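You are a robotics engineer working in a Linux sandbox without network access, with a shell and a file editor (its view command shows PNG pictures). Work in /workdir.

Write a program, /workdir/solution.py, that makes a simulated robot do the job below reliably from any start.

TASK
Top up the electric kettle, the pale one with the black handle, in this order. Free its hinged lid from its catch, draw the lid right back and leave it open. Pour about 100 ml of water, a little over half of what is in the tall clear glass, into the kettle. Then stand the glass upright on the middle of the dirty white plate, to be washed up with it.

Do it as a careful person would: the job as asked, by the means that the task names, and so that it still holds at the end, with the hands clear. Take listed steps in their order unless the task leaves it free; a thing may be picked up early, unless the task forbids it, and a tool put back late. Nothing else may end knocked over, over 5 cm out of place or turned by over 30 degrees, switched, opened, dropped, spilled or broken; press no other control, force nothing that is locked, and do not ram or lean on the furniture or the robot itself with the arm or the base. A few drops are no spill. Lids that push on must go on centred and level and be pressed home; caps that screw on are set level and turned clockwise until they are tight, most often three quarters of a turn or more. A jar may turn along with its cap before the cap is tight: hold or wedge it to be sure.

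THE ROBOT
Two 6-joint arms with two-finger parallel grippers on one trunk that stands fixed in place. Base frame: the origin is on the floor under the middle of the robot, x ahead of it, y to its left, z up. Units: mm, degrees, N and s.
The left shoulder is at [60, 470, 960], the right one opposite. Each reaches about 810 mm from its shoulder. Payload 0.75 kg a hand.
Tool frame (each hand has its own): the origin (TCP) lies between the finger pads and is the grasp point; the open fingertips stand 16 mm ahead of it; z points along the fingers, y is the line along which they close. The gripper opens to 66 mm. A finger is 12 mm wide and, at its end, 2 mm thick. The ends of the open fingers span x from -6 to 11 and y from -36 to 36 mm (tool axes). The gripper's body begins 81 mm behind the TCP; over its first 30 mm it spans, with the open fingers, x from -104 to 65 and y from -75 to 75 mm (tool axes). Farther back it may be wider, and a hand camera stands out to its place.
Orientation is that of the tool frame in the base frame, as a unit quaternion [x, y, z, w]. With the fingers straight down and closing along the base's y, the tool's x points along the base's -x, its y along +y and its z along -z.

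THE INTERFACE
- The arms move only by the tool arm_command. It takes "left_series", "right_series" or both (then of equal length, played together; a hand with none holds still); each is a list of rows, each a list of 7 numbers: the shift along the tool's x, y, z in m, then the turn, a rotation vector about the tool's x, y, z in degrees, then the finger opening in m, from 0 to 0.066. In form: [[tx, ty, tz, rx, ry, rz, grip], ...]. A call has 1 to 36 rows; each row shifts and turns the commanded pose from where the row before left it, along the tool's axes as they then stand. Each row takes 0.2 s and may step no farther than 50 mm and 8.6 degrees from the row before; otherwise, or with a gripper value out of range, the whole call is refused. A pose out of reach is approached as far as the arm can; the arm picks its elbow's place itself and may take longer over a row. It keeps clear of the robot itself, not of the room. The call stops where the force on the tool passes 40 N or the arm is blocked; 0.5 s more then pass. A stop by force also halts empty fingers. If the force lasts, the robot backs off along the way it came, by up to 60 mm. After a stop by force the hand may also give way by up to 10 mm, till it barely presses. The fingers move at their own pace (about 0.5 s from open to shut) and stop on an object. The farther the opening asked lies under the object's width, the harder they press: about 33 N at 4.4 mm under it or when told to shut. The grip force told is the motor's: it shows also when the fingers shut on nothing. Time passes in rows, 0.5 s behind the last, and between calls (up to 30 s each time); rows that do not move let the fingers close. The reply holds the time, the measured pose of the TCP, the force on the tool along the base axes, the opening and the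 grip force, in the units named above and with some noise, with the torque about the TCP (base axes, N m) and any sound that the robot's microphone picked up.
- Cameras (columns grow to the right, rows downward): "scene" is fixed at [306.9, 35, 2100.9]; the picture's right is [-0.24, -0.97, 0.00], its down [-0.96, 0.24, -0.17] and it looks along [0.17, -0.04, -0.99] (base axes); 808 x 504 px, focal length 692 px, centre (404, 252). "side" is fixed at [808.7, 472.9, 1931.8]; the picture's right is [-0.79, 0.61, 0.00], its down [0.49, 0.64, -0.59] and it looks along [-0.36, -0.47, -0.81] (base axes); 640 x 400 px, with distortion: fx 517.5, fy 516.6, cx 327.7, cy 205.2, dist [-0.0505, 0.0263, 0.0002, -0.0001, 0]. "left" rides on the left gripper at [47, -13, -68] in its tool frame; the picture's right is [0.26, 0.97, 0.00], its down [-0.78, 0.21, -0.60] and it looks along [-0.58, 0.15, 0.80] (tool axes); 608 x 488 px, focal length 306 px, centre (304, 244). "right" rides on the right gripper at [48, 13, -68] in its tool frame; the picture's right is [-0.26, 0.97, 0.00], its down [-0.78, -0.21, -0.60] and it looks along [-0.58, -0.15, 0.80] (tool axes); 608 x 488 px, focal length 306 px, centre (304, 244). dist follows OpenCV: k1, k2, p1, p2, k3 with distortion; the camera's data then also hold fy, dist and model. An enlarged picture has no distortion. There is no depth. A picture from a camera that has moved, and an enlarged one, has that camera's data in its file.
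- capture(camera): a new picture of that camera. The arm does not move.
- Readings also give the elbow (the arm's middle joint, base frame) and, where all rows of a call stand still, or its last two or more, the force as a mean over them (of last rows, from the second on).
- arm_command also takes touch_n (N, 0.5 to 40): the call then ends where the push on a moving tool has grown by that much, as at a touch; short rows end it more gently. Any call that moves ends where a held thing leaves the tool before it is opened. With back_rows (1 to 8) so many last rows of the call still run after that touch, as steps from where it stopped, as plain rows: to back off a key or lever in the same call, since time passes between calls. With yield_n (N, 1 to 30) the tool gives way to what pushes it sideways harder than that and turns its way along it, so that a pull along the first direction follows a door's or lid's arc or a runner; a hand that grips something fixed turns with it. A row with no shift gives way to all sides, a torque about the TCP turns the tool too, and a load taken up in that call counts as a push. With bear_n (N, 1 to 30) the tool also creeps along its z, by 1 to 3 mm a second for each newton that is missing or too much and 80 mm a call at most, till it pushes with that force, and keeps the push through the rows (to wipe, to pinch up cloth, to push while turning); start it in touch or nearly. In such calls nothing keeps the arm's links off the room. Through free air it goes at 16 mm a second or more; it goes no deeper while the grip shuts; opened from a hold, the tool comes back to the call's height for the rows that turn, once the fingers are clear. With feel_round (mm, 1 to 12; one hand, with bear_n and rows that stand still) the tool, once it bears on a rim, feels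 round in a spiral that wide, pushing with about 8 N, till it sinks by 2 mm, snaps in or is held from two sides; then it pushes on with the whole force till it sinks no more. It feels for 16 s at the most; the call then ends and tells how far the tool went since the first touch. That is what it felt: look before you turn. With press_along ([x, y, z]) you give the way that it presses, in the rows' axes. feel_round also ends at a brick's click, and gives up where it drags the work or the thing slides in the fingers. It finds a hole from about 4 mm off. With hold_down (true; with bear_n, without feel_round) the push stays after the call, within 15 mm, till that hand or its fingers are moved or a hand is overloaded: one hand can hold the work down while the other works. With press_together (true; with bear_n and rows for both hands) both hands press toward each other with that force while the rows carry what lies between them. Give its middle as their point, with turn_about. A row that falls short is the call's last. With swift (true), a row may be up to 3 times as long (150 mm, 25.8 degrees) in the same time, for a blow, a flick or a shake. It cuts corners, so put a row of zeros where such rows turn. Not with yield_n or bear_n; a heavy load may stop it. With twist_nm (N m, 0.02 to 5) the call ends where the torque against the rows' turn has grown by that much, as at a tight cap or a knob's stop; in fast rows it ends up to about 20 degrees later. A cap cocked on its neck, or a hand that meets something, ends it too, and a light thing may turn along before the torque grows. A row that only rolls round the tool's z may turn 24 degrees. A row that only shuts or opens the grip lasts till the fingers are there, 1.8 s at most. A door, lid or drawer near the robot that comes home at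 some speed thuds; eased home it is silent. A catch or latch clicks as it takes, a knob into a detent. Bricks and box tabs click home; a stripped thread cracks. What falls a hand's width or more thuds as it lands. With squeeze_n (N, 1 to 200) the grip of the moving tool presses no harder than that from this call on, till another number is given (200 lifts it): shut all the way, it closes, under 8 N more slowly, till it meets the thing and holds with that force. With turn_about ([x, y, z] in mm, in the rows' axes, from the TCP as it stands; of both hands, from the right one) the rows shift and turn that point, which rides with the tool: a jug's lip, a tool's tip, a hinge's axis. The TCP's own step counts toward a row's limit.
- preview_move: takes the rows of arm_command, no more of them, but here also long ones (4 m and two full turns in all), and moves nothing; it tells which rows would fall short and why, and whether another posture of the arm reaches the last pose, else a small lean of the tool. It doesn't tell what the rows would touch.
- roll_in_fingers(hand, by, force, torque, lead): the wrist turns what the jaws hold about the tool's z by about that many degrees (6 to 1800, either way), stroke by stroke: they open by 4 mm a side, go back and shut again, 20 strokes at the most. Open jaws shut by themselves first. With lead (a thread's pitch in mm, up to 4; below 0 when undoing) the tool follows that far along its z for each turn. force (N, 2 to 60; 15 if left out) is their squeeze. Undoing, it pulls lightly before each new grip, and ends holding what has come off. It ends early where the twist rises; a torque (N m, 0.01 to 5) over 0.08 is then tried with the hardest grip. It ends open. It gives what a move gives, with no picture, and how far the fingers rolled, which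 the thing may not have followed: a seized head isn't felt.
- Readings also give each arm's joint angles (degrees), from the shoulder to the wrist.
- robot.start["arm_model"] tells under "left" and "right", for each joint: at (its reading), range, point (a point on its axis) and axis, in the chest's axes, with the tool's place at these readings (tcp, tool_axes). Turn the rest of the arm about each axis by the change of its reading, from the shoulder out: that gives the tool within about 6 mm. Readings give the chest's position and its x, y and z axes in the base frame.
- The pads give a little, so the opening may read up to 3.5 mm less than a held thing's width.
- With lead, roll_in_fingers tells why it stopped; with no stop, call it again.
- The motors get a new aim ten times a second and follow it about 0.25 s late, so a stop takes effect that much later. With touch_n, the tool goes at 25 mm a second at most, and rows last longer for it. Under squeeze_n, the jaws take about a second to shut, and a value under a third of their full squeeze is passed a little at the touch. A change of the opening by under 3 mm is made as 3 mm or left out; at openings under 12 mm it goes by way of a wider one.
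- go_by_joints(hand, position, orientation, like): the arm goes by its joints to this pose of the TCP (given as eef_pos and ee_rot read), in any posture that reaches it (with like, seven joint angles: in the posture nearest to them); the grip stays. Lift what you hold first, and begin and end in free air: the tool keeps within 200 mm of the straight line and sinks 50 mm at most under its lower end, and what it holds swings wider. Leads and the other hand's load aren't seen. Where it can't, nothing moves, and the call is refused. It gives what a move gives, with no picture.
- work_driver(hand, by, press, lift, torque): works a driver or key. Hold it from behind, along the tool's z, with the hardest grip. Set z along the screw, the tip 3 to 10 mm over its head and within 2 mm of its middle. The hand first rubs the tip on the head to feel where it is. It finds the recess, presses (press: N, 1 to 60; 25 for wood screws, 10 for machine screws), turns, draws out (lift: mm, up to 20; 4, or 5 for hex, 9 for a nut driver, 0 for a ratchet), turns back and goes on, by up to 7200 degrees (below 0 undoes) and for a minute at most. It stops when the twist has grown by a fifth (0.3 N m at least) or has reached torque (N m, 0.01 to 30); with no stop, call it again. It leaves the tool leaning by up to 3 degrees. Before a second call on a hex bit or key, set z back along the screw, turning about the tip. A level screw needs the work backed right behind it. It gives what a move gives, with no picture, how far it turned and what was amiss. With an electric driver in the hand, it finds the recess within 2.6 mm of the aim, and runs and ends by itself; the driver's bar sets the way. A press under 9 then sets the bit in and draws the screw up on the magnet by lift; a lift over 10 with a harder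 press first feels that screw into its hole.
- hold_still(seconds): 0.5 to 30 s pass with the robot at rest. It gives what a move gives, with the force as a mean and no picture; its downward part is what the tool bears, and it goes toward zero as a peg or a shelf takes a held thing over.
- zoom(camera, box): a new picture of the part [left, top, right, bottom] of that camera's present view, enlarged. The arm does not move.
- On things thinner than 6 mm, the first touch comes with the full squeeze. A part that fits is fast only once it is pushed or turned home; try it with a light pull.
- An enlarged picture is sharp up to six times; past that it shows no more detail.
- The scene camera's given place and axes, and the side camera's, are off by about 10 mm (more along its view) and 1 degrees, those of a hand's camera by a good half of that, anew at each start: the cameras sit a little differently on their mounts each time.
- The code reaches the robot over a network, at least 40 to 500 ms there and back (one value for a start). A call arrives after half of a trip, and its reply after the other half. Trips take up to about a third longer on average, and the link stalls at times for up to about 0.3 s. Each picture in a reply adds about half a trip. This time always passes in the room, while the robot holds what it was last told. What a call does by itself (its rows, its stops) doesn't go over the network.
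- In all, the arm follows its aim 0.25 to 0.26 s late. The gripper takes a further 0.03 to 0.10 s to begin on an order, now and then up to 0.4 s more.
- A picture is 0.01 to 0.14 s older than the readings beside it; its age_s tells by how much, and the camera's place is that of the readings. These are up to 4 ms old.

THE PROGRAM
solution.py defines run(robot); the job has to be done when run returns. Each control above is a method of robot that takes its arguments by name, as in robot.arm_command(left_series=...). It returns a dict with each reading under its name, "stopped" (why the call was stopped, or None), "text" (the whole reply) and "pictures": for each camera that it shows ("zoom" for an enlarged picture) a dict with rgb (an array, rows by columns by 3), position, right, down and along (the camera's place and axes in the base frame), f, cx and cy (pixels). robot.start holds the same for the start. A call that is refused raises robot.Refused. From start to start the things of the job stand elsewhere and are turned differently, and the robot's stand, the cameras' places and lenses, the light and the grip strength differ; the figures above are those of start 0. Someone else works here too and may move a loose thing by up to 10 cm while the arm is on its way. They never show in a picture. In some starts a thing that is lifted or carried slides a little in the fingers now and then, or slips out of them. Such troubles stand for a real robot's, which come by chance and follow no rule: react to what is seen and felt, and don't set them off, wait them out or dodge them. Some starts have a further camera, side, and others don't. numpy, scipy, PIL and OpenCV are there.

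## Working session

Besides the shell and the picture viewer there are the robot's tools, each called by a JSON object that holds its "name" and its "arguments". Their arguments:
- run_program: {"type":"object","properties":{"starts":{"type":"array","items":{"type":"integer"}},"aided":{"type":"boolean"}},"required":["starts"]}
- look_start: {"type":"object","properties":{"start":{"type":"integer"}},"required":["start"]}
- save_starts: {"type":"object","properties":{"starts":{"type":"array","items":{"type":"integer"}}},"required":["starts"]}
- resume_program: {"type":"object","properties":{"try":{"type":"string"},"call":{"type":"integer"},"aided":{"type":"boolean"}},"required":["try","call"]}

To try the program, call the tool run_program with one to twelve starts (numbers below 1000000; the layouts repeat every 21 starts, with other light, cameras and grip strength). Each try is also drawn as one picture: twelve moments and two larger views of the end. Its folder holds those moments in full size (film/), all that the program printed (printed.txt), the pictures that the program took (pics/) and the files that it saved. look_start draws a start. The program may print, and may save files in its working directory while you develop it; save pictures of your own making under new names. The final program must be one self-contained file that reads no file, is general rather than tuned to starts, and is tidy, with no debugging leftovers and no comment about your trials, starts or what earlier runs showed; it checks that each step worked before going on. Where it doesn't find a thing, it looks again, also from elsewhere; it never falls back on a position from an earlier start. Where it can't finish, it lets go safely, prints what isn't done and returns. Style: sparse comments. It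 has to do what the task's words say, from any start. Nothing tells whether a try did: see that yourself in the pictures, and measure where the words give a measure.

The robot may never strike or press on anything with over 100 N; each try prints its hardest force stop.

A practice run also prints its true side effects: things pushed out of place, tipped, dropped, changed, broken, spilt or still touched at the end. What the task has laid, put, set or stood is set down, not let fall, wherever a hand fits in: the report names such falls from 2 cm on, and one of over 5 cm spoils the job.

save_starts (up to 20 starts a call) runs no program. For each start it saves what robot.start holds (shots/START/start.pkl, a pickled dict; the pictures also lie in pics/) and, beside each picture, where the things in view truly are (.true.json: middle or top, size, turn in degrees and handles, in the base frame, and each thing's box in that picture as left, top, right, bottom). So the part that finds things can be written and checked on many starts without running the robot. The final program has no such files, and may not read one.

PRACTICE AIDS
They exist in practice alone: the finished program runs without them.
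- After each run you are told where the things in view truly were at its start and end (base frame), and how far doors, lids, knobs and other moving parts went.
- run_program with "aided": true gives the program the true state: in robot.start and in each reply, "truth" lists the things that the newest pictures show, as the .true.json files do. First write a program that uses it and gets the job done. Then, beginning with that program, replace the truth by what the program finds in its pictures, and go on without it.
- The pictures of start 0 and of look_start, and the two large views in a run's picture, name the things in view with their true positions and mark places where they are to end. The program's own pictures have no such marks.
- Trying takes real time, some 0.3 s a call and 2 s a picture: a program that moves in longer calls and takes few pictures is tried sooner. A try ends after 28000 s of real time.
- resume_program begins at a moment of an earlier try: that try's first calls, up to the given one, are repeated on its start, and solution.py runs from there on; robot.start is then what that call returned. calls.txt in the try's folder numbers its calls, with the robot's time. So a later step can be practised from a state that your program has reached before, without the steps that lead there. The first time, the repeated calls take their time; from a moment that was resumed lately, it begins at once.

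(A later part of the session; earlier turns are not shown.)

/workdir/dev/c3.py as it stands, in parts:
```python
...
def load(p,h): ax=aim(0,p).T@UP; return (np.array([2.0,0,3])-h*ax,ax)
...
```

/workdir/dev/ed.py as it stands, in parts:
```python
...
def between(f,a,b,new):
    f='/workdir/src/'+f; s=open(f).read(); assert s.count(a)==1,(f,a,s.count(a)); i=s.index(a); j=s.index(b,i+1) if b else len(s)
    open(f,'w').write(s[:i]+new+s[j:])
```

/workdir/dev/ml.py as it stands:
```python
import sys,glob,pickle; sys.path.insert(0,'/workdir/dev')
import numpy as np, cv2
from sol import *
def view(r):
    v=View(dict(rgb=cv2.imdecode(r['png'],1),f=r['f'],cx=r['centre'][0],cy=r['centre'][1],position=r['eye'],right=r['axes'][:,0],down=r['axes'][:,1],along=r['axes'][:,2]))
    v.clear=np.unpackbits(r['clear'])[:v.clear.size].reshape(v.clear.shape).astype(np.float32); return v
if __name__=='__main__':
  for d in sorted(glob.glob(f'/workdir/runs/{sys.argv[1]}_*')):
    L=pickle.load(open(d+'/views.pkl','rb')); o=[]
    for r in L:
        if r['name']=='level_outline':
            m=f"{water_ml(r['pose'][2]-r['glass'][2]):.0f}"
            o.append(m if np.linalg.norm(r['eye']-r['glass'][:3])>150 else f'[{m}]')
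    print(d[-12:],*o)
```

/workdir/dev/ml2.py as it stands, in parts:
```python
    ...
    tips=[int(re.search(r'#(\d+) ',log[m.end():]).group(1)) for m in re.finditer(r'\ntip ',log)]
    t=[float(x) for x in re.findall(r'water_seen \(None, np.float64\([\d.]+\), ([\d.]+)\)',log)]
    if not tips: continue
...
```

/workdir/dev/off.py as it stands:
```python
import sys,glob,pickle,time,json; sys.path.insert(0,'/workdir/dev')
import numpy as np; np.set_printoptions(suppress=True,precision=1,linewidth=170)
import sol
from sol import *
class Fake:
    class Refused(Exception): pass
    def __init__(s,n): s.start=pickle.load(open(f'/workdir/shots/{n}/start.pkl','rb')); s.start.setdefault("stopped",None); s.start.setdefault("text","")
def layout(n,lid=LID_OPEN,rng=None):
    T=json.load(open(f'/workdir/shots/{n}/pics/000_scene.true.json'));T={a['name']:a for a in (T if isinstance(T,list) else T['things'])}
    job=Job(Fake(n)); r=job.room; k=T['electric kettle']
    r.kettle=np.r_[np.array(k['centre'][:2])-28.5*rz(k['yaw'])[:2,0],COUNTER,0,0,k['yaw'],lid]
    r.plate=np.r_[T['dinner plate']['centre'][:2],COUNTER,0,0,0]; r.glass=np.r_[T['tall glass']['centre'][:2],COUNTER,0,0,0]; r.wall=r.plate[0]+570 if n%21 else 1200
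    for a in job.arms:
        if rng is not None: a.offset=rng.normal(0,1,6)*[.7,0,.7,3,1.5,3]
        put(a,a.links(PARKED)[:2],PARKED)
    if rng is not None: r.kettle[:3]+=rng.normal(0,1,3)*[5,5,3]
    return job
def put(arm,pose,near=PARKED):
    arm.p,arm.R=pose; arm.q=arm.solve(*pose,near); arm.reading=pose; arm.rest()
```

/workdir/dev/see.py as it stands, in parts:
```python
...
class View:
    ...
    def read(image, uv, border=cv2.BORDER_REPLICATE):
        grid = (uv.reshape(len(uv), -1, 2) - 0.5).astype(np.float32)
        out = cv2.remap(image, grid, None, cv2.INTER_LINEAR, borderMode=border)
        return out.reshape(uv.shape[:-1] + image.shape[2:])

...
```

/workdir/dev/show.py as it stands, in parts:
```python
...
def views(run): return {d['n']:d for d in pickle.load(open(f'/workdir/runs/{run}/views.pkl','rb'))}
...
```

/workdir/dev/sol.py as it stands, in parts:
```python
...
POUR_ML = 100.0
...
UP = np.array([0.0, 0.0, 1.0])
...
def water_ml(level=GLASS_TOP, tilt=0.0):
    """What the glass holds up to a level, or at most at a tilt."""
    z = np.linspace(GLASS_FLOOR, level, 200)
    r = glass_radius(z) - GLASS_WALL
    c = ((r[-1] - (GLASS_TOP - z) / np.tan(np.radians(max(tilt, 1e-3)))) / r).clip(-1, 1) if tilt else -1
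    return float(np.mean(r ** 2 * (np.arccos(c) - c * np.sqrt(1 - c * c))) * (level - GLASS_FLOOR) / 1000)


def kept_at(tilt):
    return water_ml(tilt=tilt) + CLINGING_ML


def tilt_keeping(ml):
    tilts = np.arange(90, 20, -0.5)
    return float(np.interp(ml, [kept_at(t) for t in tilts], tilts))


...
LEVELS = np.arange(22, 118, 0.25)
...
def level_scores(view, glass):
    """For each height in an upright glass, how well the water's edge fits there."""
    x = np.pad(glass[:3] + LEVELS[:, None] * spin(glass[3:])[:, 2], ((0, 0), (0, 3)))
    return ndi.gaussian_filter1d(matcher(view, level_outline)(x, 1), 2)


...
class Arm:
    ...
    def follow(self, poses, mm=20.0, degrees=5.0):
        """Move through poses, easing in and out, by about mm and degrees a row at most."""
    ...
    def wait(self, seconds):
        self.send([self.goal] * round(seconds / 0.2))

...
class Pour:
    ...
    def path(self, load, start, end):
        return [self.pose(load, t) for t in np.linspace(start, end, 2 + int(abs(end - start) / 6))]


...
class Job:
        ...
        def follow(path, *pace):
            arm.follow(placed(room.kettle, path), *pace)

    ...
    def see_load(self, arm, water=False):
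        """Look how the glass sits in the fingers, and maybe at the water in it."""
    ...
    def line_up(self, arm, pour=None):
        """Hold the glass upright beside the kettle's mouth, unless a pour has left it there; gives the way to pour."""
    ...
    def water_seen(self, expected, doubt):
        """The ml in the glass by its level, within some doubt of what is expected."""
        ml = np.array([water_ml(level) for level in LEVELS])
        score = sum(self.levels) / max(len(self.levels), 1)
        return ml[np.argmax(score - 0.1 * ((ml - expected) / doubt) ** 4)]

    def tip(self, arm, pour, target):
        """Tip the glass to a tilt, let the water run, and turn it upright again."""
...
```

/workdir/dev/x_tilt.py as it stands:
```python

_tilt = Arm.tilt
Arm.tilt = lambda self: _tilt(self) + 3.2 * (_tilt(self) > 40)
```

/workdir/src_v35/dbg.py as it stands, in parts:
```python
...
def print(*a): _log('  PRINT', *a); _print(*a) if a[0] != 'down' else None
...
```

```bash
cd /workdir; python3 - <<'E'
import sys; sys.path.insert(0,'/workdir/dev')
from ed import *
between('e_run.py', "    def water_seen(self, expected, doubt):", "    def tip(self", '''    def water_seen(self, least, most):
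        """The ml in the glass by its level; it is likely between two amounts, and rather the lesser."""
        ml = np.array([water_ml(level) for level in LEVELS])
        score = sum(self.levels) / max(len(self.levels), 1)
        beyond = ml - ml.clip(least, most)
        return ml[np.argmax(score - 0.1 * (beyond / 22) ** 4 - 0.0003 * np.abs(ml - least))]

    def water_left(self, arm, least, most):
        """The ml in the held glass; where that seems over most, it is seen against another background too."""
        if not self.levels or (len(self.levels) == 1 and self.water_seen(least, self.full_ml) > most):
            arm.follow([(arm.goal[0] + 35 * UP, arm.goal[1])], 10)
            arm.wait(2)
            self.see_load(arm, water=True)
        return self.water_seen(least, self.full_ml)

''')
between('e_run.py', "        self.full_ml = self.full_ml or self.water_seen(", "    # ---- the plate", '''        self.full_ml = self.full_ml or self.water_seen(1.6 * POUR_ML, 2 * POUR_ML)
        pour, wanted = self.line_up(arm), self.full_ml - POUR_ML
        for attempt in range(4):
            by_tilt = min(self.full_ml, kept_at(self.tipped))
            left = self.water_left(arm, by_tilt, wanted + 10) if self.tipped else self.full_ml
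            target = min(tilt_keeping(wanted) + 0.9 * (tilt_keeping(by_tilt) - tilt_keeping(left)), 83)
            if left < wanted + 10 or target < self.tipped + 0.3 or attempt == 3:
                break
            self.tip(arm, pour, target)
            pour = self.line_up(arm, pour)
        if abs(left - wanted) > 20:
            print(f'Not done: the right amount of water ({self.full_ml - left:.0f} ml were poured).')

''')
E
sed -n '/def water_seen/,/# ---- the plate/p' src/e_run.py; sh dev/build.sh /workdir/dev/x_tilt.py; cd dev; python3 -c "
from sol import *
for t in (60,65,68,70,72,74,76,77,78,79,80,81,82,83): print(t, round(kept_at(t),1))
print([tilt_keeping(m) for m in (200,177,140,110,90,77,60,40,20)])"; grep -n "water_seen\|water_left" dry.py
```

```text
    def water_seen(self, least, most):
        """The ml in the glass by its level; it is likely between two amounts, and rather the lesser."""
        ml = np.array([water_ml(level) for level in LEVELS])
        score = sum(self.levels) / max(len(self.levels), 1)
        beyond = ml - ml.clip(least, most)
        return ml[np.argmax(score - 0.1 * (beyond / 22) ** 4 - 0.0003 * np.abs(ml - least))]

    def water_left(self, arm, least, most):
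        """The ml in the held glass; where that seems over most, it is seen against another background too."""
        if not self.levels or (len(self.levels) == 1 and self.water_seen(least, self.full_ml) > most):
            arm.follow([(arm.goal[0] + 35 * UP, arm.goal[1])], 10)
            arm.wait(2)
            self.see_load(arm, water=True)
        return self.water_seen(least, self.full_ml)

    def tip(self, arm, pour, target):
        """Tip the glass to a tilt, let the water run, and turn it upright again."""
        brim = min(max(tilt_keeping(self.full_ml), self.tipped), target) - 7
        self.check_kettle()
        try:
            arm.follow(pour.path(arm.load, 0, brim), 15, 4)
            self.see_load(arm)
            arm.follow([pour.pose(arm.load, brim)], 10)
            arm.settle()
            tilt = target - 1.5 + np.clip(brim - arm.tilt(), -3, 3)
            arm.follow(pour.path(arm.load, brim, tilt), 5, 0.7)
            for _ in range(3):
                more = min(target - arm.tilt(), 3)
                if more < 0.3:
                    break
                arm.follow(pour.path(arm.load, tilt, tilt + more), 5, 0.5)
                tilt += more
            arm.wait(4)
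        finally:
            if arm.load is not None:
                self.tipped, self.levels = max(self.tipped, arm.tilt()), []
                if arm.tilt() > brim:
                    arm.follow(pour.path(arm.load, arm.tilt(), brim)[1:], 10, 2.5)
                    arm.wait(1)
                arm.follow(pour.path(arm.load, min(arm.tilt(), brim), 0), 15, 4)

    def top_up(self):
        """Tip the glass as far as its shape says; then make up what its level shows missing."""
        arm = self.holder() or self.pourer()
        self.take(arm)
        self.full_ml = self.full_ml or self.water_seen(1.6 * POUR_ML, 2 * POUR_ML)
        pour, wanted = self.line_up(arm), self.full_ml - POUR_ML
        for attempt in range(4):
            by_tilt = min(self.full_ml, kept_at(self.tipped))
            left = self.water_left(arm, by_tilt, wanted + 10) if self.tipped else self.full_ml
            target = min(tilt_keeping(wanted) + 0.9 * (tilt_keeping(by_tilt) - tilt_keeping(left)), 83)
            if left < wanted + 10 or target < self.tipped + 0.3 or attempt == 3:
                break
            self.tip(arm, pour, target)
            pour = self.line_up(arm, pour)
        if abs(left - wanted) > 20:
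            print(f'Not done: the right amount of water ({self.full_ml - left:.0f} ml were poured).')

    # ---- the plate
60 223.7
65 193.4
68 169.5
70 151.2
72 132.3
74 113.5
76 95.0
77 86.0
78 77.1
79 68.6
80 60.2
81 52.2
82 44.6
83 37.3
[64.04891321454278, 67.12547598384658, 71.187160342696, 74.37051316815842, 76.54870259973447, 78.01588834634747, 80.0306766558325, 82.62709137630868, 85.73212963905995]
27:    def water_seen(s,e,d): return 177 if not s.tipped else e
```

```bash
cd /workdir/dev; sed -i 's/def water_seen(s,e,d): return 177 if not s.tipped else e/def water_seen(s,e,d): return 177 if not s.tipped else e/' dry.py; sed -n 15,45p dry.py; timeout 500 python3 dry.py 1 0 1 0 7 10 2>&1 | tail -5
```

```text
        for _ in s.views_round(arm,s.room.kettle,150,270,32): return
        raise Trouble('no kettle view')
    def see_glass(s,arm):
        for _ in s.views_round(arm,s.room.glass,70,280,33):
            s.room.glass=np.r_[s.room.glass[:2]+s.rng.normal(0,2,2),COUNTER+2,0,0,0]; return
        raise Trouble('no glass view')
    def see_load(s,arm,water=False):
        h=71+abs(s.rng.normal(0,2)); ax=aim(0,14+s.rng.normal(0,1)+3*(s.tipped>0)*s.piv,s.rng.normal(0,.4)).T@UP
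        arm.load=(np.array([2.,0,3])+s.rng.normal(0,1,3)-h*ax,ax)
    def kettle_stays(s): return True
    def lid_stays_open(s): return s.room.kettle[6]>70
    def plate_from_above(s): return None
    def water_seen(s,e,d): return 177 if not s.tipped else e
    def swing_lid(s,arm,*a,**k):
        arm.pinch=22; sol.fit_kettle=lambda v,n,r:n
        r=Job.swing_lid(s,arm,*a,**k); arm.pinch=61; s.room.kettle[6]=82+s.rng.normal(1,1.5); return r
    def let_go(s): s.ev.append('LETGO'); Job.let_go(s)
    def lower(s,arm,foot,swerve):
        load=arm.load; arm.load,s.room.held,s.room.glass=None,False,np.r_[foot,0,0,0]; arm.set_grip(WIDE)
        arm.follow([holding(arm,load,foot+25*UP,swerve,115)]); s.ev.append('down'+arm.name[0])
sol.sharpness=lambda *a:1; sol.find_glass=lambda v,n,r,f:n
_init=Trouble.__init__
def one(a):
    n,seed,moved=a; rng=np.random.default_rng([n,seed]); job=layout(n,0,rng); job.__class__=Dry; job.rng=rng; job.ev=[]; job.piv=rng.choice([0,0,1,2.5]); r=job.room; what=''
    for arm in job.arms: arm.lost=False
    if moved:
        what=rng.choice(['glass','glass','kettle','plate']); thing=getattr(r,what); old=thing.copy()
        for _ in range(500):
            t=rng.uniform(0,6.28); thing[:2]=old[:2]+rng.uniform(40,100)*np.array([np.cos(t),np.sin(t)])
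            ring_=r.plate[:3]+ring(134,20,4).reshape(-1,3)
            if r.glass_gap(r.glass[None,:3])[0]>15 and r.kettle_gap(ring_[None]).min()>10 and r.wall-700+{'glass':32,'kettle':80,'plate':110}[what]<thing[0]<r.wall-330 and thing[1]<520: break
3 runs 0 failed 0 with trouble
```

{"name": "run_program", "arguments": {"starts": [1073,1076,1078,1091,1081,1074]}}

```text
start 1073: the program ran to its end; ended at 418 s after 230 calls; force stops 0; side effects: none; picture: runs/037_start1073/film.png
truly, at the start (base frame, mm): kettle lid middle [524.0, 277.0, 1109.0], turned to -0.0 degrees (shut 0.0, open 82.0); tall glass middle [577.0, -19.0, 985.0], turned 53.0 degrees; electric kettle middle [501.0, 260.0, 1008.0], turned -141.0 degrees; plate top [530.0, -270.0, 916.0], turned -90.0 degrees; kettle switch middle [422.0, 321.0, 932.0], turned to -0.0 degrees (shut 0.0, open 14.0); dinner plate middle [530.0, -270.0, 922.0], turned -90.0 degrees; dish brush middle [660.0, -455.0, 930.0], turned -82.0 degrees
truly, at the end (base frame, mm): kettle lid middle [486.0, 247.0, 1166.0], turned to 81.8 degrees (shut 0.0, open 82.0); tall glass middle [528.0, -272.0, 991.0], turned -2.0 degrees; electric kettle middle [502.0, 262.0, 1008.0], turned -139.0 degrees; plate top [530.0, -270.0, 916.0], turned -90.0 degrees; kettle switch middle [421.0, 319.0, 932.0], turned to 0.0 degrees (shut 0.0, open 14.0); dinner plate middle [530.0, -270.0, 922.0], turned -90.0 degrees; dish brush middle [660.0, -455.0, 930.0], turned -82.0 degrees
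truly, parts that move: kettle lid turns from 0 (shut) to 82 (open) degrees: -0 at the start, -0 to 82 on the way, 81.8 at the end; kettle switch turns from 0 (shut) to 14 (open) degrees: -0 at the start, -0 to -0 on the way, 0 at the end; cutlery drawer slides from 0 (shut) to 420 (open) mm: 0 at the start, 0 to 0 on the way, 0 at the end; dial turns from 0 (shut) to 355 (open) degrees: 0 at the start, 0 to 0 on the way, 0 at the end
swing_lid:l grasp:l 177ml tip:l 108ml(t78.2 m70) 102ml(t78.2 m70) tip:l 69ml(t80.9 m47) 69ml(t80.9 m47) set_down:l grasp:r set_down:r

start 1076: the program ran to its end; ended at 438 s after 204 calls; force stops 0; side effects: none; picture: runs/037_start1076/film.png
truly, at the start (base frame, mm): kettle lid middle [505.0, 238.0, 1109.0], turned to -0.0 degrees (shut 0.0, open 82.0); tall glass middle [623.0, -15.0, 985.0], turned -67.0 degrees; electric kettle middle [533.0, 241.0, 1008.0], turned 8.0 degrees; plate top [530.0, -270.0, 916.0], turned -90.0 degrees; dinner plate middle [530.0, -270.0, 922.0], turned -90.0 degrees; dish brush middle [660.0, -455.0, 930.0], turned -82.0 degrees
truly, at the end (base frame, mm): kettle lid middle [556.0, 245.0, 1166.0], turned to 82.0 degrees (shut 0.0, open 82.0); tall glass middle [529.0, -271.0, 991.0], turned -117.0 degrees; electric kettle middle [535.0, 241.0, 1008.0], turned 8.0 degrees; plate top [530.0, -270.0, 916.0], turned -90.0 degrees; dinner plate middle [530.0, -270.0, 922.0], turned -90.0 degrees; dish brush middle [660.0, -455.0, 930.0], turned -82.0 degrees
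truly, parts that move: kettle lid turns from 0 (shut) to 82 (open) degrees: -0 at the start, -0 to 82 on the way, 82 at the end; kettle switch turns from 0 (shut) to 14 (open) degrees: -0 at the start, -0 to -0 on the way, 0 at the end; cutlery drawer slides from 0 (shut) to 420 (open) mm: 0 at the start, 0 to 0 on the way, 0 at the end
swing_lid:l grasp:l 177ml tip:l 114ml(t78.6 m66) 114ml(t78.6 m66) tip:l 65ml(t82.7 m33) 65ml(t82.7 m33) set_down:l grasp:r set_down:r

start 1078: the program ran to its end; ended at 347 s after 177 calls; force stops 0; side effects: none; picture: runs/037_start1078/film.png
truly, at the start (base frame, mm): kettle lid middle [367.0, 38.0, 1109.0], turned to -0.0 degrees (shut 0.0, open 82.0); tall glass middle [519.0, -167.0, 985.0], turned 144.0 degrees; electric kettle middle [390.0, 54.0, 1008.0], turned 37.0 degrees; plate top [430.0, -370.0, 916.0], turned -90.0 degrees; dinner plate middle [430.0, -370.0, 922.0], turned -90.0 degrees; dial middle [570.0, 570.0, 958.0], turned to 0.0 degrees (shut 0.0, open 355.0); dish brush middle [560.0, -555.0, 930.0], turned -82.0 degrees; kitchen timer middle [570.0, 570.0, 927.0], turned -65.0 degrees; fork middle [625.0, -555.0, 921.0], turned -87.0 degrees; cutlery drawer middle [489.0, -468.0, 774.0], slid to 0.0 (shut 0.0, open 420.0)
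truly, at the end (base frame, mm): kettle lid middle [404.0, 69.0, 1166.0], turned to 81.9 degrees (shut 0.0, open 82.0); tall glass middle [430.0, -371.0, 991.0], turned 96.0 degrees; electric kettle middle [387.0, 55.0, 1008.0], turned 38.0 degrees; plate top [430.0, -370.0, 916.0], turned -90.0 degrees; dinner plate middle [430.0, -370.0, 922.0], turned -90.0 degrees; dial middle [570.0, 570.0, 958.0], turned to 0.0 degrees (shut 0.0, open 355.0); kitchen timer middle [570.0, 570.0, 927.0], turned -65.0 degrees; dish brush middle [560.0, -555.0, 930.0], turned -82.0 degrees; fork middle [625.0, -555.0, 921.0], turned -87.0 degrees
truly, parts that move: kettle lid turns from 0 (shut) to 82 (open) degrees: -0 at the start, -0 to 82 on the way, 81.9 at the end; dial turns from 0 (shut) to 355 (open) degrees: 0 at the start, 0 to 0 on the way, 0 at the end; cutlery drawer slides from 0 (shut) to 420 (open) mm: 0 at the start, 0 to 0 on the way, 0 at the end; kettle switch turns from 0 (shut) to 14 (open) degrees: -0 at the start, -0 to -0 on the way, 0 at the end
swing_lid:l grasp:r 176ml tip:r 113ml(t78.1 m70) 113ml(t78.1 m70) tip:r 79ml(t82.2 m37) 79ml(t82.2 m37) set_down:r

start 1091: the program ran to its end; ended at 368 s after 180 calls; force stops 0; side effects: none; picture: runs/037_start1091/film.png
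truly, at the start (base frame, mm): kettle lid middle [382.0, 110.0, 1109.0], turned to -0.0 degrees (shut 0.0, open 82.0); tall glass middle [481.0, -110.0, 985.0], turned -89.0 degrees; electric kettle middle [410.0, 109.0, 1008.0], turned 1.0 degrees; plate top [430.0, -370.0, 916.0], turned -90.0 degrees; dinner plate middle [430.0, -370.0, 922.0], turned -90.0 degrees; dial middle [570.0, 570.0, 958.0], turned to 0.0 degrees (shut 0.0, open 355.0); dish brush middle [560.0, -555.0, 930.0], turned -82.0 degrees; kitchen timer middle [570.0, 570.0, 927.0], turned -65.0 degrees; fork middle [625.0, -555.0, 921.0], turned -87.0 degrees; cutlery drawer middle [489.0, -468.0, 774.0], slid to 0.0 (shut 0.0, open 420.0)
truly, at the end (base frame, mm): kettle lid middle [432.0, 112.0, 1166.0], turned to 81.8 degrees (shut 0.0, open 82.0); tall glass middle [428.0, -369.0, 991.0], turned -83.0 degrees; electric kettle middle [410.0, 112.0, 1008.0], turned -1.0 degrees; plate top [430.0, -370.0, 916.0], turned -90.0 degrees; dinner plate middle [430.0, -370.0, 922.0], turned -90.0 degrees; dial middle [570.0, 570.0, 958.0], turned to 0.0 degrees (shut 0.0, open 355.0); dish brush middle [560.0, -555.0, 930.0], turned -82.0 degrees; kitchen timer middle [570.0, 570.0, 927.0], turned -65.0 degrees; fork middle [625.0, -555.0, 921.0], turned -87.0 degrees
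truly, parts that move: kettle lid turns from 0 (shut) to 82 (open) degrees: -0 at the start, -0 to 82 on the way, 81.8 at the end; dial turns from 0 (shut) to 355 (open) degrees: 0 at the start, 0 to 0 on the way, 0 at the end; cutlery drawer slides from 0 (shut) to 420 (open) mm: 0 at the start, 0 to 0 on the way, 0 at the end; kettle switch turns from 0 (shut) to 14 (open) degrees: -0 at the start, -0 to -0 on the way, 0 at the end
swing_lid:l grasp:r 177ml tip:r 111ml(t78.2 m69) 110ml(t78.2 m69) tip:r 64ml(t81.4 m43) 64ml(t81.4 m43) set_down:r

start 1081: the program ran to its end; ended at 529 s after 267 calls; force stops 0; side effects: none; picture: runs/037_start1081/film.png
truly, at the start (base frame, mm): kettle lid middle [366.0, 103.0, 1109.0], turned to -0.0 degrees (shut 0.0, open 82.0); tall glass middle [409.0, -119.0, 985.0], turned -71.0 degrees; electric kettle middle [338.0, 103.0, 1008.0], turned -178.0 degrees; plate top [430.0, -370.0, 916.0], turned -90.0 degrees; dinner plate middle [430.0, -370.0, 922.0], turned -90.0 degrees; dial middle [570.0, 570.0, 958.0], turned to 0.0 degrees (shut 0.0, open 355.0); kettle switch middle [310.0, 199.0, 932.0], turned to -0.0 degrees (shut 0.0, open 14.0); dish brush middle [560.0, -555.0, 930.0], turned -82.0 degrees; kitchen timer middle [570.0, 570.0, 927.0], turned -65.0 degrees; fork middle [625.0, -555.0, 921.0], turned -87.0 degrees; cutlery drawer middle [489.0, -468.0, 774.0], slid to 0.0 (shut 0.0, open 420.0)
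truly, at the end (base frame, mm): kettle lid middle [317.0, 102.0, 1166.0], turned to 81.8 degrees (shut 0.0, open 82.0); tall glass middle [429.0, -372.0, 991.0], turned -83.0 degrees; electric kettle middle [339.0, 104.0, 1008.0], turned -177.0 degrees; plate top [430.0, -370.0, 916.0], turned -90.0 degrees; dinner plate middle [430.0, -370.0, 922.0], turned -90.0 degrees; dial middle [570.0, 570.0, 958.0], turned to 0.0 degrees (shut 0.0, open 355.0); dish brush middle [560.0, -555.0, 930.0], turned -82.0 degrees; kitchen timer middle [570.0, 570.0, 927.0], turned -65.0 degrees; kettle switch middle [310.0, 199.0, 932.0], turned to 0.0 degrees (shut 0.0, open 14.0); fork middle [625.0, -555.0, 921.0], turned -87.0 degrees
truly, parts that move: kettle lid turns from 0 (shut) to 82 (open) degrees: -0 at the start, -0 to 82 on the way, 81.8 at the end; dial turns from 0 (shut) to 355 (open) degrees: 0 at the start, 0 to 0 on the way, 0 at the end; kettle switch turns from 0 (shut) to 14 (open) degrees: -0 at the start, -0 to -0 on the way, 0 at the end; cutlery drawer slides from 0 (shut) to 420 (open) mm: 0 at the start, 0 to 0 on the way, 0 at the end
swing_lid:l grasp:r set_down:r grasp:l 177ml tip:l 121ml(t78.1 m70) 121ml(t78.1 m70) tip:l 83ml(t82.8 m33) 83ml(t82.8 m33) set_down:l grasp:r set_down:r

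start 1074: the program ran to its end; ended at 427 s after 237 calls; force stops 0; side effects: none; picture: runs/037_start1074/film.png
truly, at the start (base frame, mm): kettle lid middle [585.0, 238.0, 1109.0], turned to -0.0 degrees (shut 0.0, open 82.0); tall glass middle [559.0, 33.0, 985.0], turned 123.0 degrees; electric kettle middle [609.0, 223.0, 1008.0], turned -30.0 degrees; plate top [580.0, -220.0, 916.0], turned -90.0 degrees; dinner plate middle [580.0, -220.0, 922.0], turned -90.0 degrees
truly, at the end (base frame, mm): kettle lid middle [631.0, 211.0, 1166.0], turned to 81.8 degrees (shut 0.0, open 82.0); tall glass middle [579.0, -220.0, 991.0], turned 106.0 degrees; electric kettle middle [612.0, 222.0, 1008.0], turned -30.0 degrees; plate top [580.0, -220.0, 916.0], turned -90.0 degrees
truly, parts that move: kettle lid turns from 0 (shut) to 82 (open) degrees: -0 at the start, -0 to 82 on the way, 81.8 at the end; kettle switch turns from 0 (shut) to 14 (open) degrees: -0 at the start, -0 to -0 on the way, 0 at the end; dial turns from 0 (shut) to 355 (open) degrees: 0 at the start, 0 to 0 on the way, 0 at the end
swing_lid:l grasp:l! grasp:l 178ml tip:l 108ml(t78.0 m71) 108ml(t78.0 m71) tip:l 78ml(t80.9 m47) 78ml(t80.9 m47) set_down:l grasp:r set_down:r
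```

```bash
cd /workdir; python3 dev/ml.py 037; grep -l "TROUBLE\|PRINT\|STOPPED\|SHORT" runs/037_*/log.txt
```

```text
37_start1073 177 176 [107] [102] [69] 84 80
37_start1074 177 179 180 [108] [103] [78] 84 81
37_start1076 175 206 [114] [26] [65] 66 63
37_start1078 178 175 [112] [113] [79] 72
37_start1081 177 177 176 [121] [121] [83] 80 77
37_start1091 177 177 [111] [105] [64] 68
```

```bash
cd /workdir/dev; cat > ih7.py <<'E'
import sys,glob,pickle; sys.path.insert(0,'/workdir/dev')
import numpy as np, cv2
from sol import *
from ml import view
ml=np.array([water_ml(l) for l in LEVELS]); pen=0.1*((ml-ml.clip(160,200))/22)**4+0.0003*np.abs(ml-160); ok=np.abs(ml-177)<7
res=[];single=[]
for d in sorted(glob.glob('/workdir/runs/0[23][0-9]_start1???')):
    try: L=pickle.load(open(d+'/views.pkl','rb'))
    except Exception: continue
    S=[]
    for r in L:
        if r['name']=='level_outline':
            if np.linalg.norm(r['eye']-r['glass'][:3])<150: break
            S.append(level_scores(view(r),r['glass'])-pen)
    m=lambda s:s[ok].max()-s[~ok].max()
    single+=[m(s) for s in S]
    s=sum(S)/len(S); res.append((round(m(s),3),d[14:],len(S),round(ml[s.argmax()]),[round(m(s),2) for s in S]))
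for r in sorted(res)[:10]: print(r)
print(np.percentile(single,[0,1,2,5,10,50]).round(3),len(single))
E
python3 ih7.py | sed 's/np.float64//g'
```

```text
Traceback (most recent call last):
  File "/workdir/dev/ih7.py", line 17, in <module>
    s=sum(S)/len(S); res.append((round(m(s),3),d[14:],len(S),round(ml[s.argmax()]),[round(m(s),2) for s in S]))
      ~~~~~~^~~~~~~
ZeroDivisionError: division by zero
```

```bash
cd /workdir/dev; sed -i 's/^    m=lambda/    if not S: continue\n    m=lambda/' ih7.py; python3 ih7.py | sed 's/np.float64//g'
```

```text
((0.038), '034_start1055', 2, 179, [(0.09), (-0.01)])
((0.043), '030_start1019', 6, 174, [(0.12), (0.06), (0.01), (0.03), (0.03), (0.04)])
((0.043), '030_start1020', 2, 179, [(0.15), (-0.01)])
((0.05), '037_start1076', 2, 177, [(0.07), (-0.01)])
((0.058), '036_start1076', 2, 175, [(0.09), (0.0)])
((0.063), '031_start1030', 6, 177, [(0.05), (0.1), (0.06), (0.06), (0.07), (0.02)])
((0.064), '035_start1076', 2, 175, [(0.08), (0.01)])
((0.069), '034_start1045', 4, 177, [(0.1), (0.12), (0.02), (0.0)])
((0.072), '031_start1024', 3, 176, [(0.03), (0.14), (0.04)])
((0.074), '030_start1013', 2, 176, [(0.11), (0.05)])
[-0.009 -0.006  0.004  0.019  0.03   0.093] 188
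```

```bash
cd /workdir; sed -n 300,352p src/c_arm.py; sh dev/build.sh final; wc -l solution.py; awk 'length>120' solution.py | wc -l; grep -n "#" solution.py | grep -v "# ---" ; grep -n "open(\|pickle\|print(\|truth" solution.py; python3 - <<'E'
import ast,re
src=open('/workdir/solution.py').read(); t=ast.parse(src)
names=[n.name for n in ast.walk(t) if isinstance(n,(ast.FunctionDef,ast.ClassDef))]+[x.id for n in t.body if isinstance(n,ast.Assign) for tg in n.targets for x in ast.walk(tg) if isinstance(x,ast.Name)]
print('unused:',[n for n in names if len(re.findall(r'\b'+n+r'\b',src))<2])
E
```

```text
        self.send([self.goal] * round(seconds / 0.2))

    def regain(self):
        """At the start and after a stop the motors' aim is unknown: set it anew, a little higher."""
        for lift in (12, 6, 20):
            self.rest()
            goal = self.p + lift * UP, self.R
            q = self.solve(*goal, self.q)
            p, R = self.order(q)
            with contextlib.suppress(self.robot.Refused):
                reply = self.robot.go_by_joints(
                    hand=self.name, position=p.tolist(), orientation=Rot.from_matrix(R).as_quat().tolist(),
                    like=np.insert((q - self.offset) * self.signs, 2, 0).tolist())
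                self.goal, self.sent, self.lost = goal, (p, R), False
                return self.note(reply)
        self.rest()

    def back_off(self):
        """Open the fingers and, where they are close to something, draw them straight back."""
        self.set_grip(WIDE, squeeze_n=200)
        (p, R), gap = self.goal, self.room_left([self.q])[0]
        for back in (75, 50, 25) if gap < 25 else ():
            qs = self.trace([(p - R[:, 2] * t, R) for t in np.linspace(0, back, 4)], self.q)
            if qs is not None and self.room_left(qs[-1:])[0] > gap:
                return self.follow([(p - R[:, 2] * back, R)], 10)

    def route(self, goal):
        """Postures to pass on a free way to a goal."""
        start = self.q
        ends = self.room_left([start, goal])

        def free(marks):
            if not all(map(self.allowed, marks[1:-1])):
                return False
            qs = np.concatenate([np.linspace(a, b, 2 + int(np.abs(b - a).max() / 3)) for a, b in zip(marks, marks[1:])])
            tcp = np.array([self.links(q)[0] for q in qs])
            need = np.min([end - 3 + 0.2 * np.linalg.norm(tcp - at, axis=1) for end, at in zip(ends, tcp[[0, -1]])], 0)
            return (self.room_left(qs) > np.minimum(need, 35)).all()

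        def raised(q, shoulder, elbow, scatter=0):
            q = q - [0, shoulder, elbow, 0, 0, 0] + RNG.normal(0, scatter, 6)
            return np.r_[q[:4], max(q[4], min(start[4], goal[4], 20)), q[5]]

        ways = [[]]
        for lift in ((10, -3), (20, -6), (35, -10), (8, 16), (15, 30), (22, 44)):
            a, b = raised(start, *lift), raised(goal, *lift)
            ways += [[a], [b], [a, b]]
        ways += [[PARKED]] + [[raised(q, 15, RNG.choice([-5, 25]), 14) for q in (start, goal)] for _ in range(400)]
        for way in ways:
            if free([start] + way + [goal]):
                return way + [goal]
        raise Trouble(f'the {self.name} arm has no free way')

1723 solution.py
0
20:CLINGING_ML = 6.0   # stays in the tipped glass beyond what its shape holds
21:SIDE_LEVEL = 2.6    # the water's level reads that much lower in the hand than from above
84:# Kettle: x toward the handle, z up from the foot.
129:K = 6   # points to a stroke of an outline
423:    # A shut lid's outline fits the open rim too, so an open lid counts by its own edges.
461:        risen = (GRIP_HEIGHT + 1 + (near[:3] - grip) @ axis + x[:, 0]).clip(0)  # it can only slide down
551:    # The right turn makes both families of joints periodic on the wall.
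610:        self.doubtful = []  # poses that the kettle may have; it may be open or shut there, and turned any way
689:        self.offset = np.zeros(6)   # the joints' true angles less their readings
690:        self.load = None            # the held glass's foot and axis in the tool frame
694:        self.lead = np.zeros(3)     # how far the big joints are sent on against their friction
1234:        self.shifts = {}            # by thing: where a hand sees it, less where the scene camera does
1235:        self.kettle_picture = None  # from above, when a hand last saw the kettle
1236:        self.levels = []            # scores for the water's level, from each look since the glass was last tipped
1238:        self.tipped = 0.0           # the farthest tilt so far
1239:        self.stuck = []             # an arm for each time it held the glass and found no way to pour
1663:            print(f'Not done: the right amount of water ({self.full_ml - left:.0f} ml were poured).')
1694:    def lid_stays_open(self):
1704:                if lid not in self.todo and not self.lid_stays_open():
1709:                if self.lid_stays_open():
1723:        print(f"Not done: {', '.join(job.todo) or 'the last check'} ({trouble}).")
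unused: []
```

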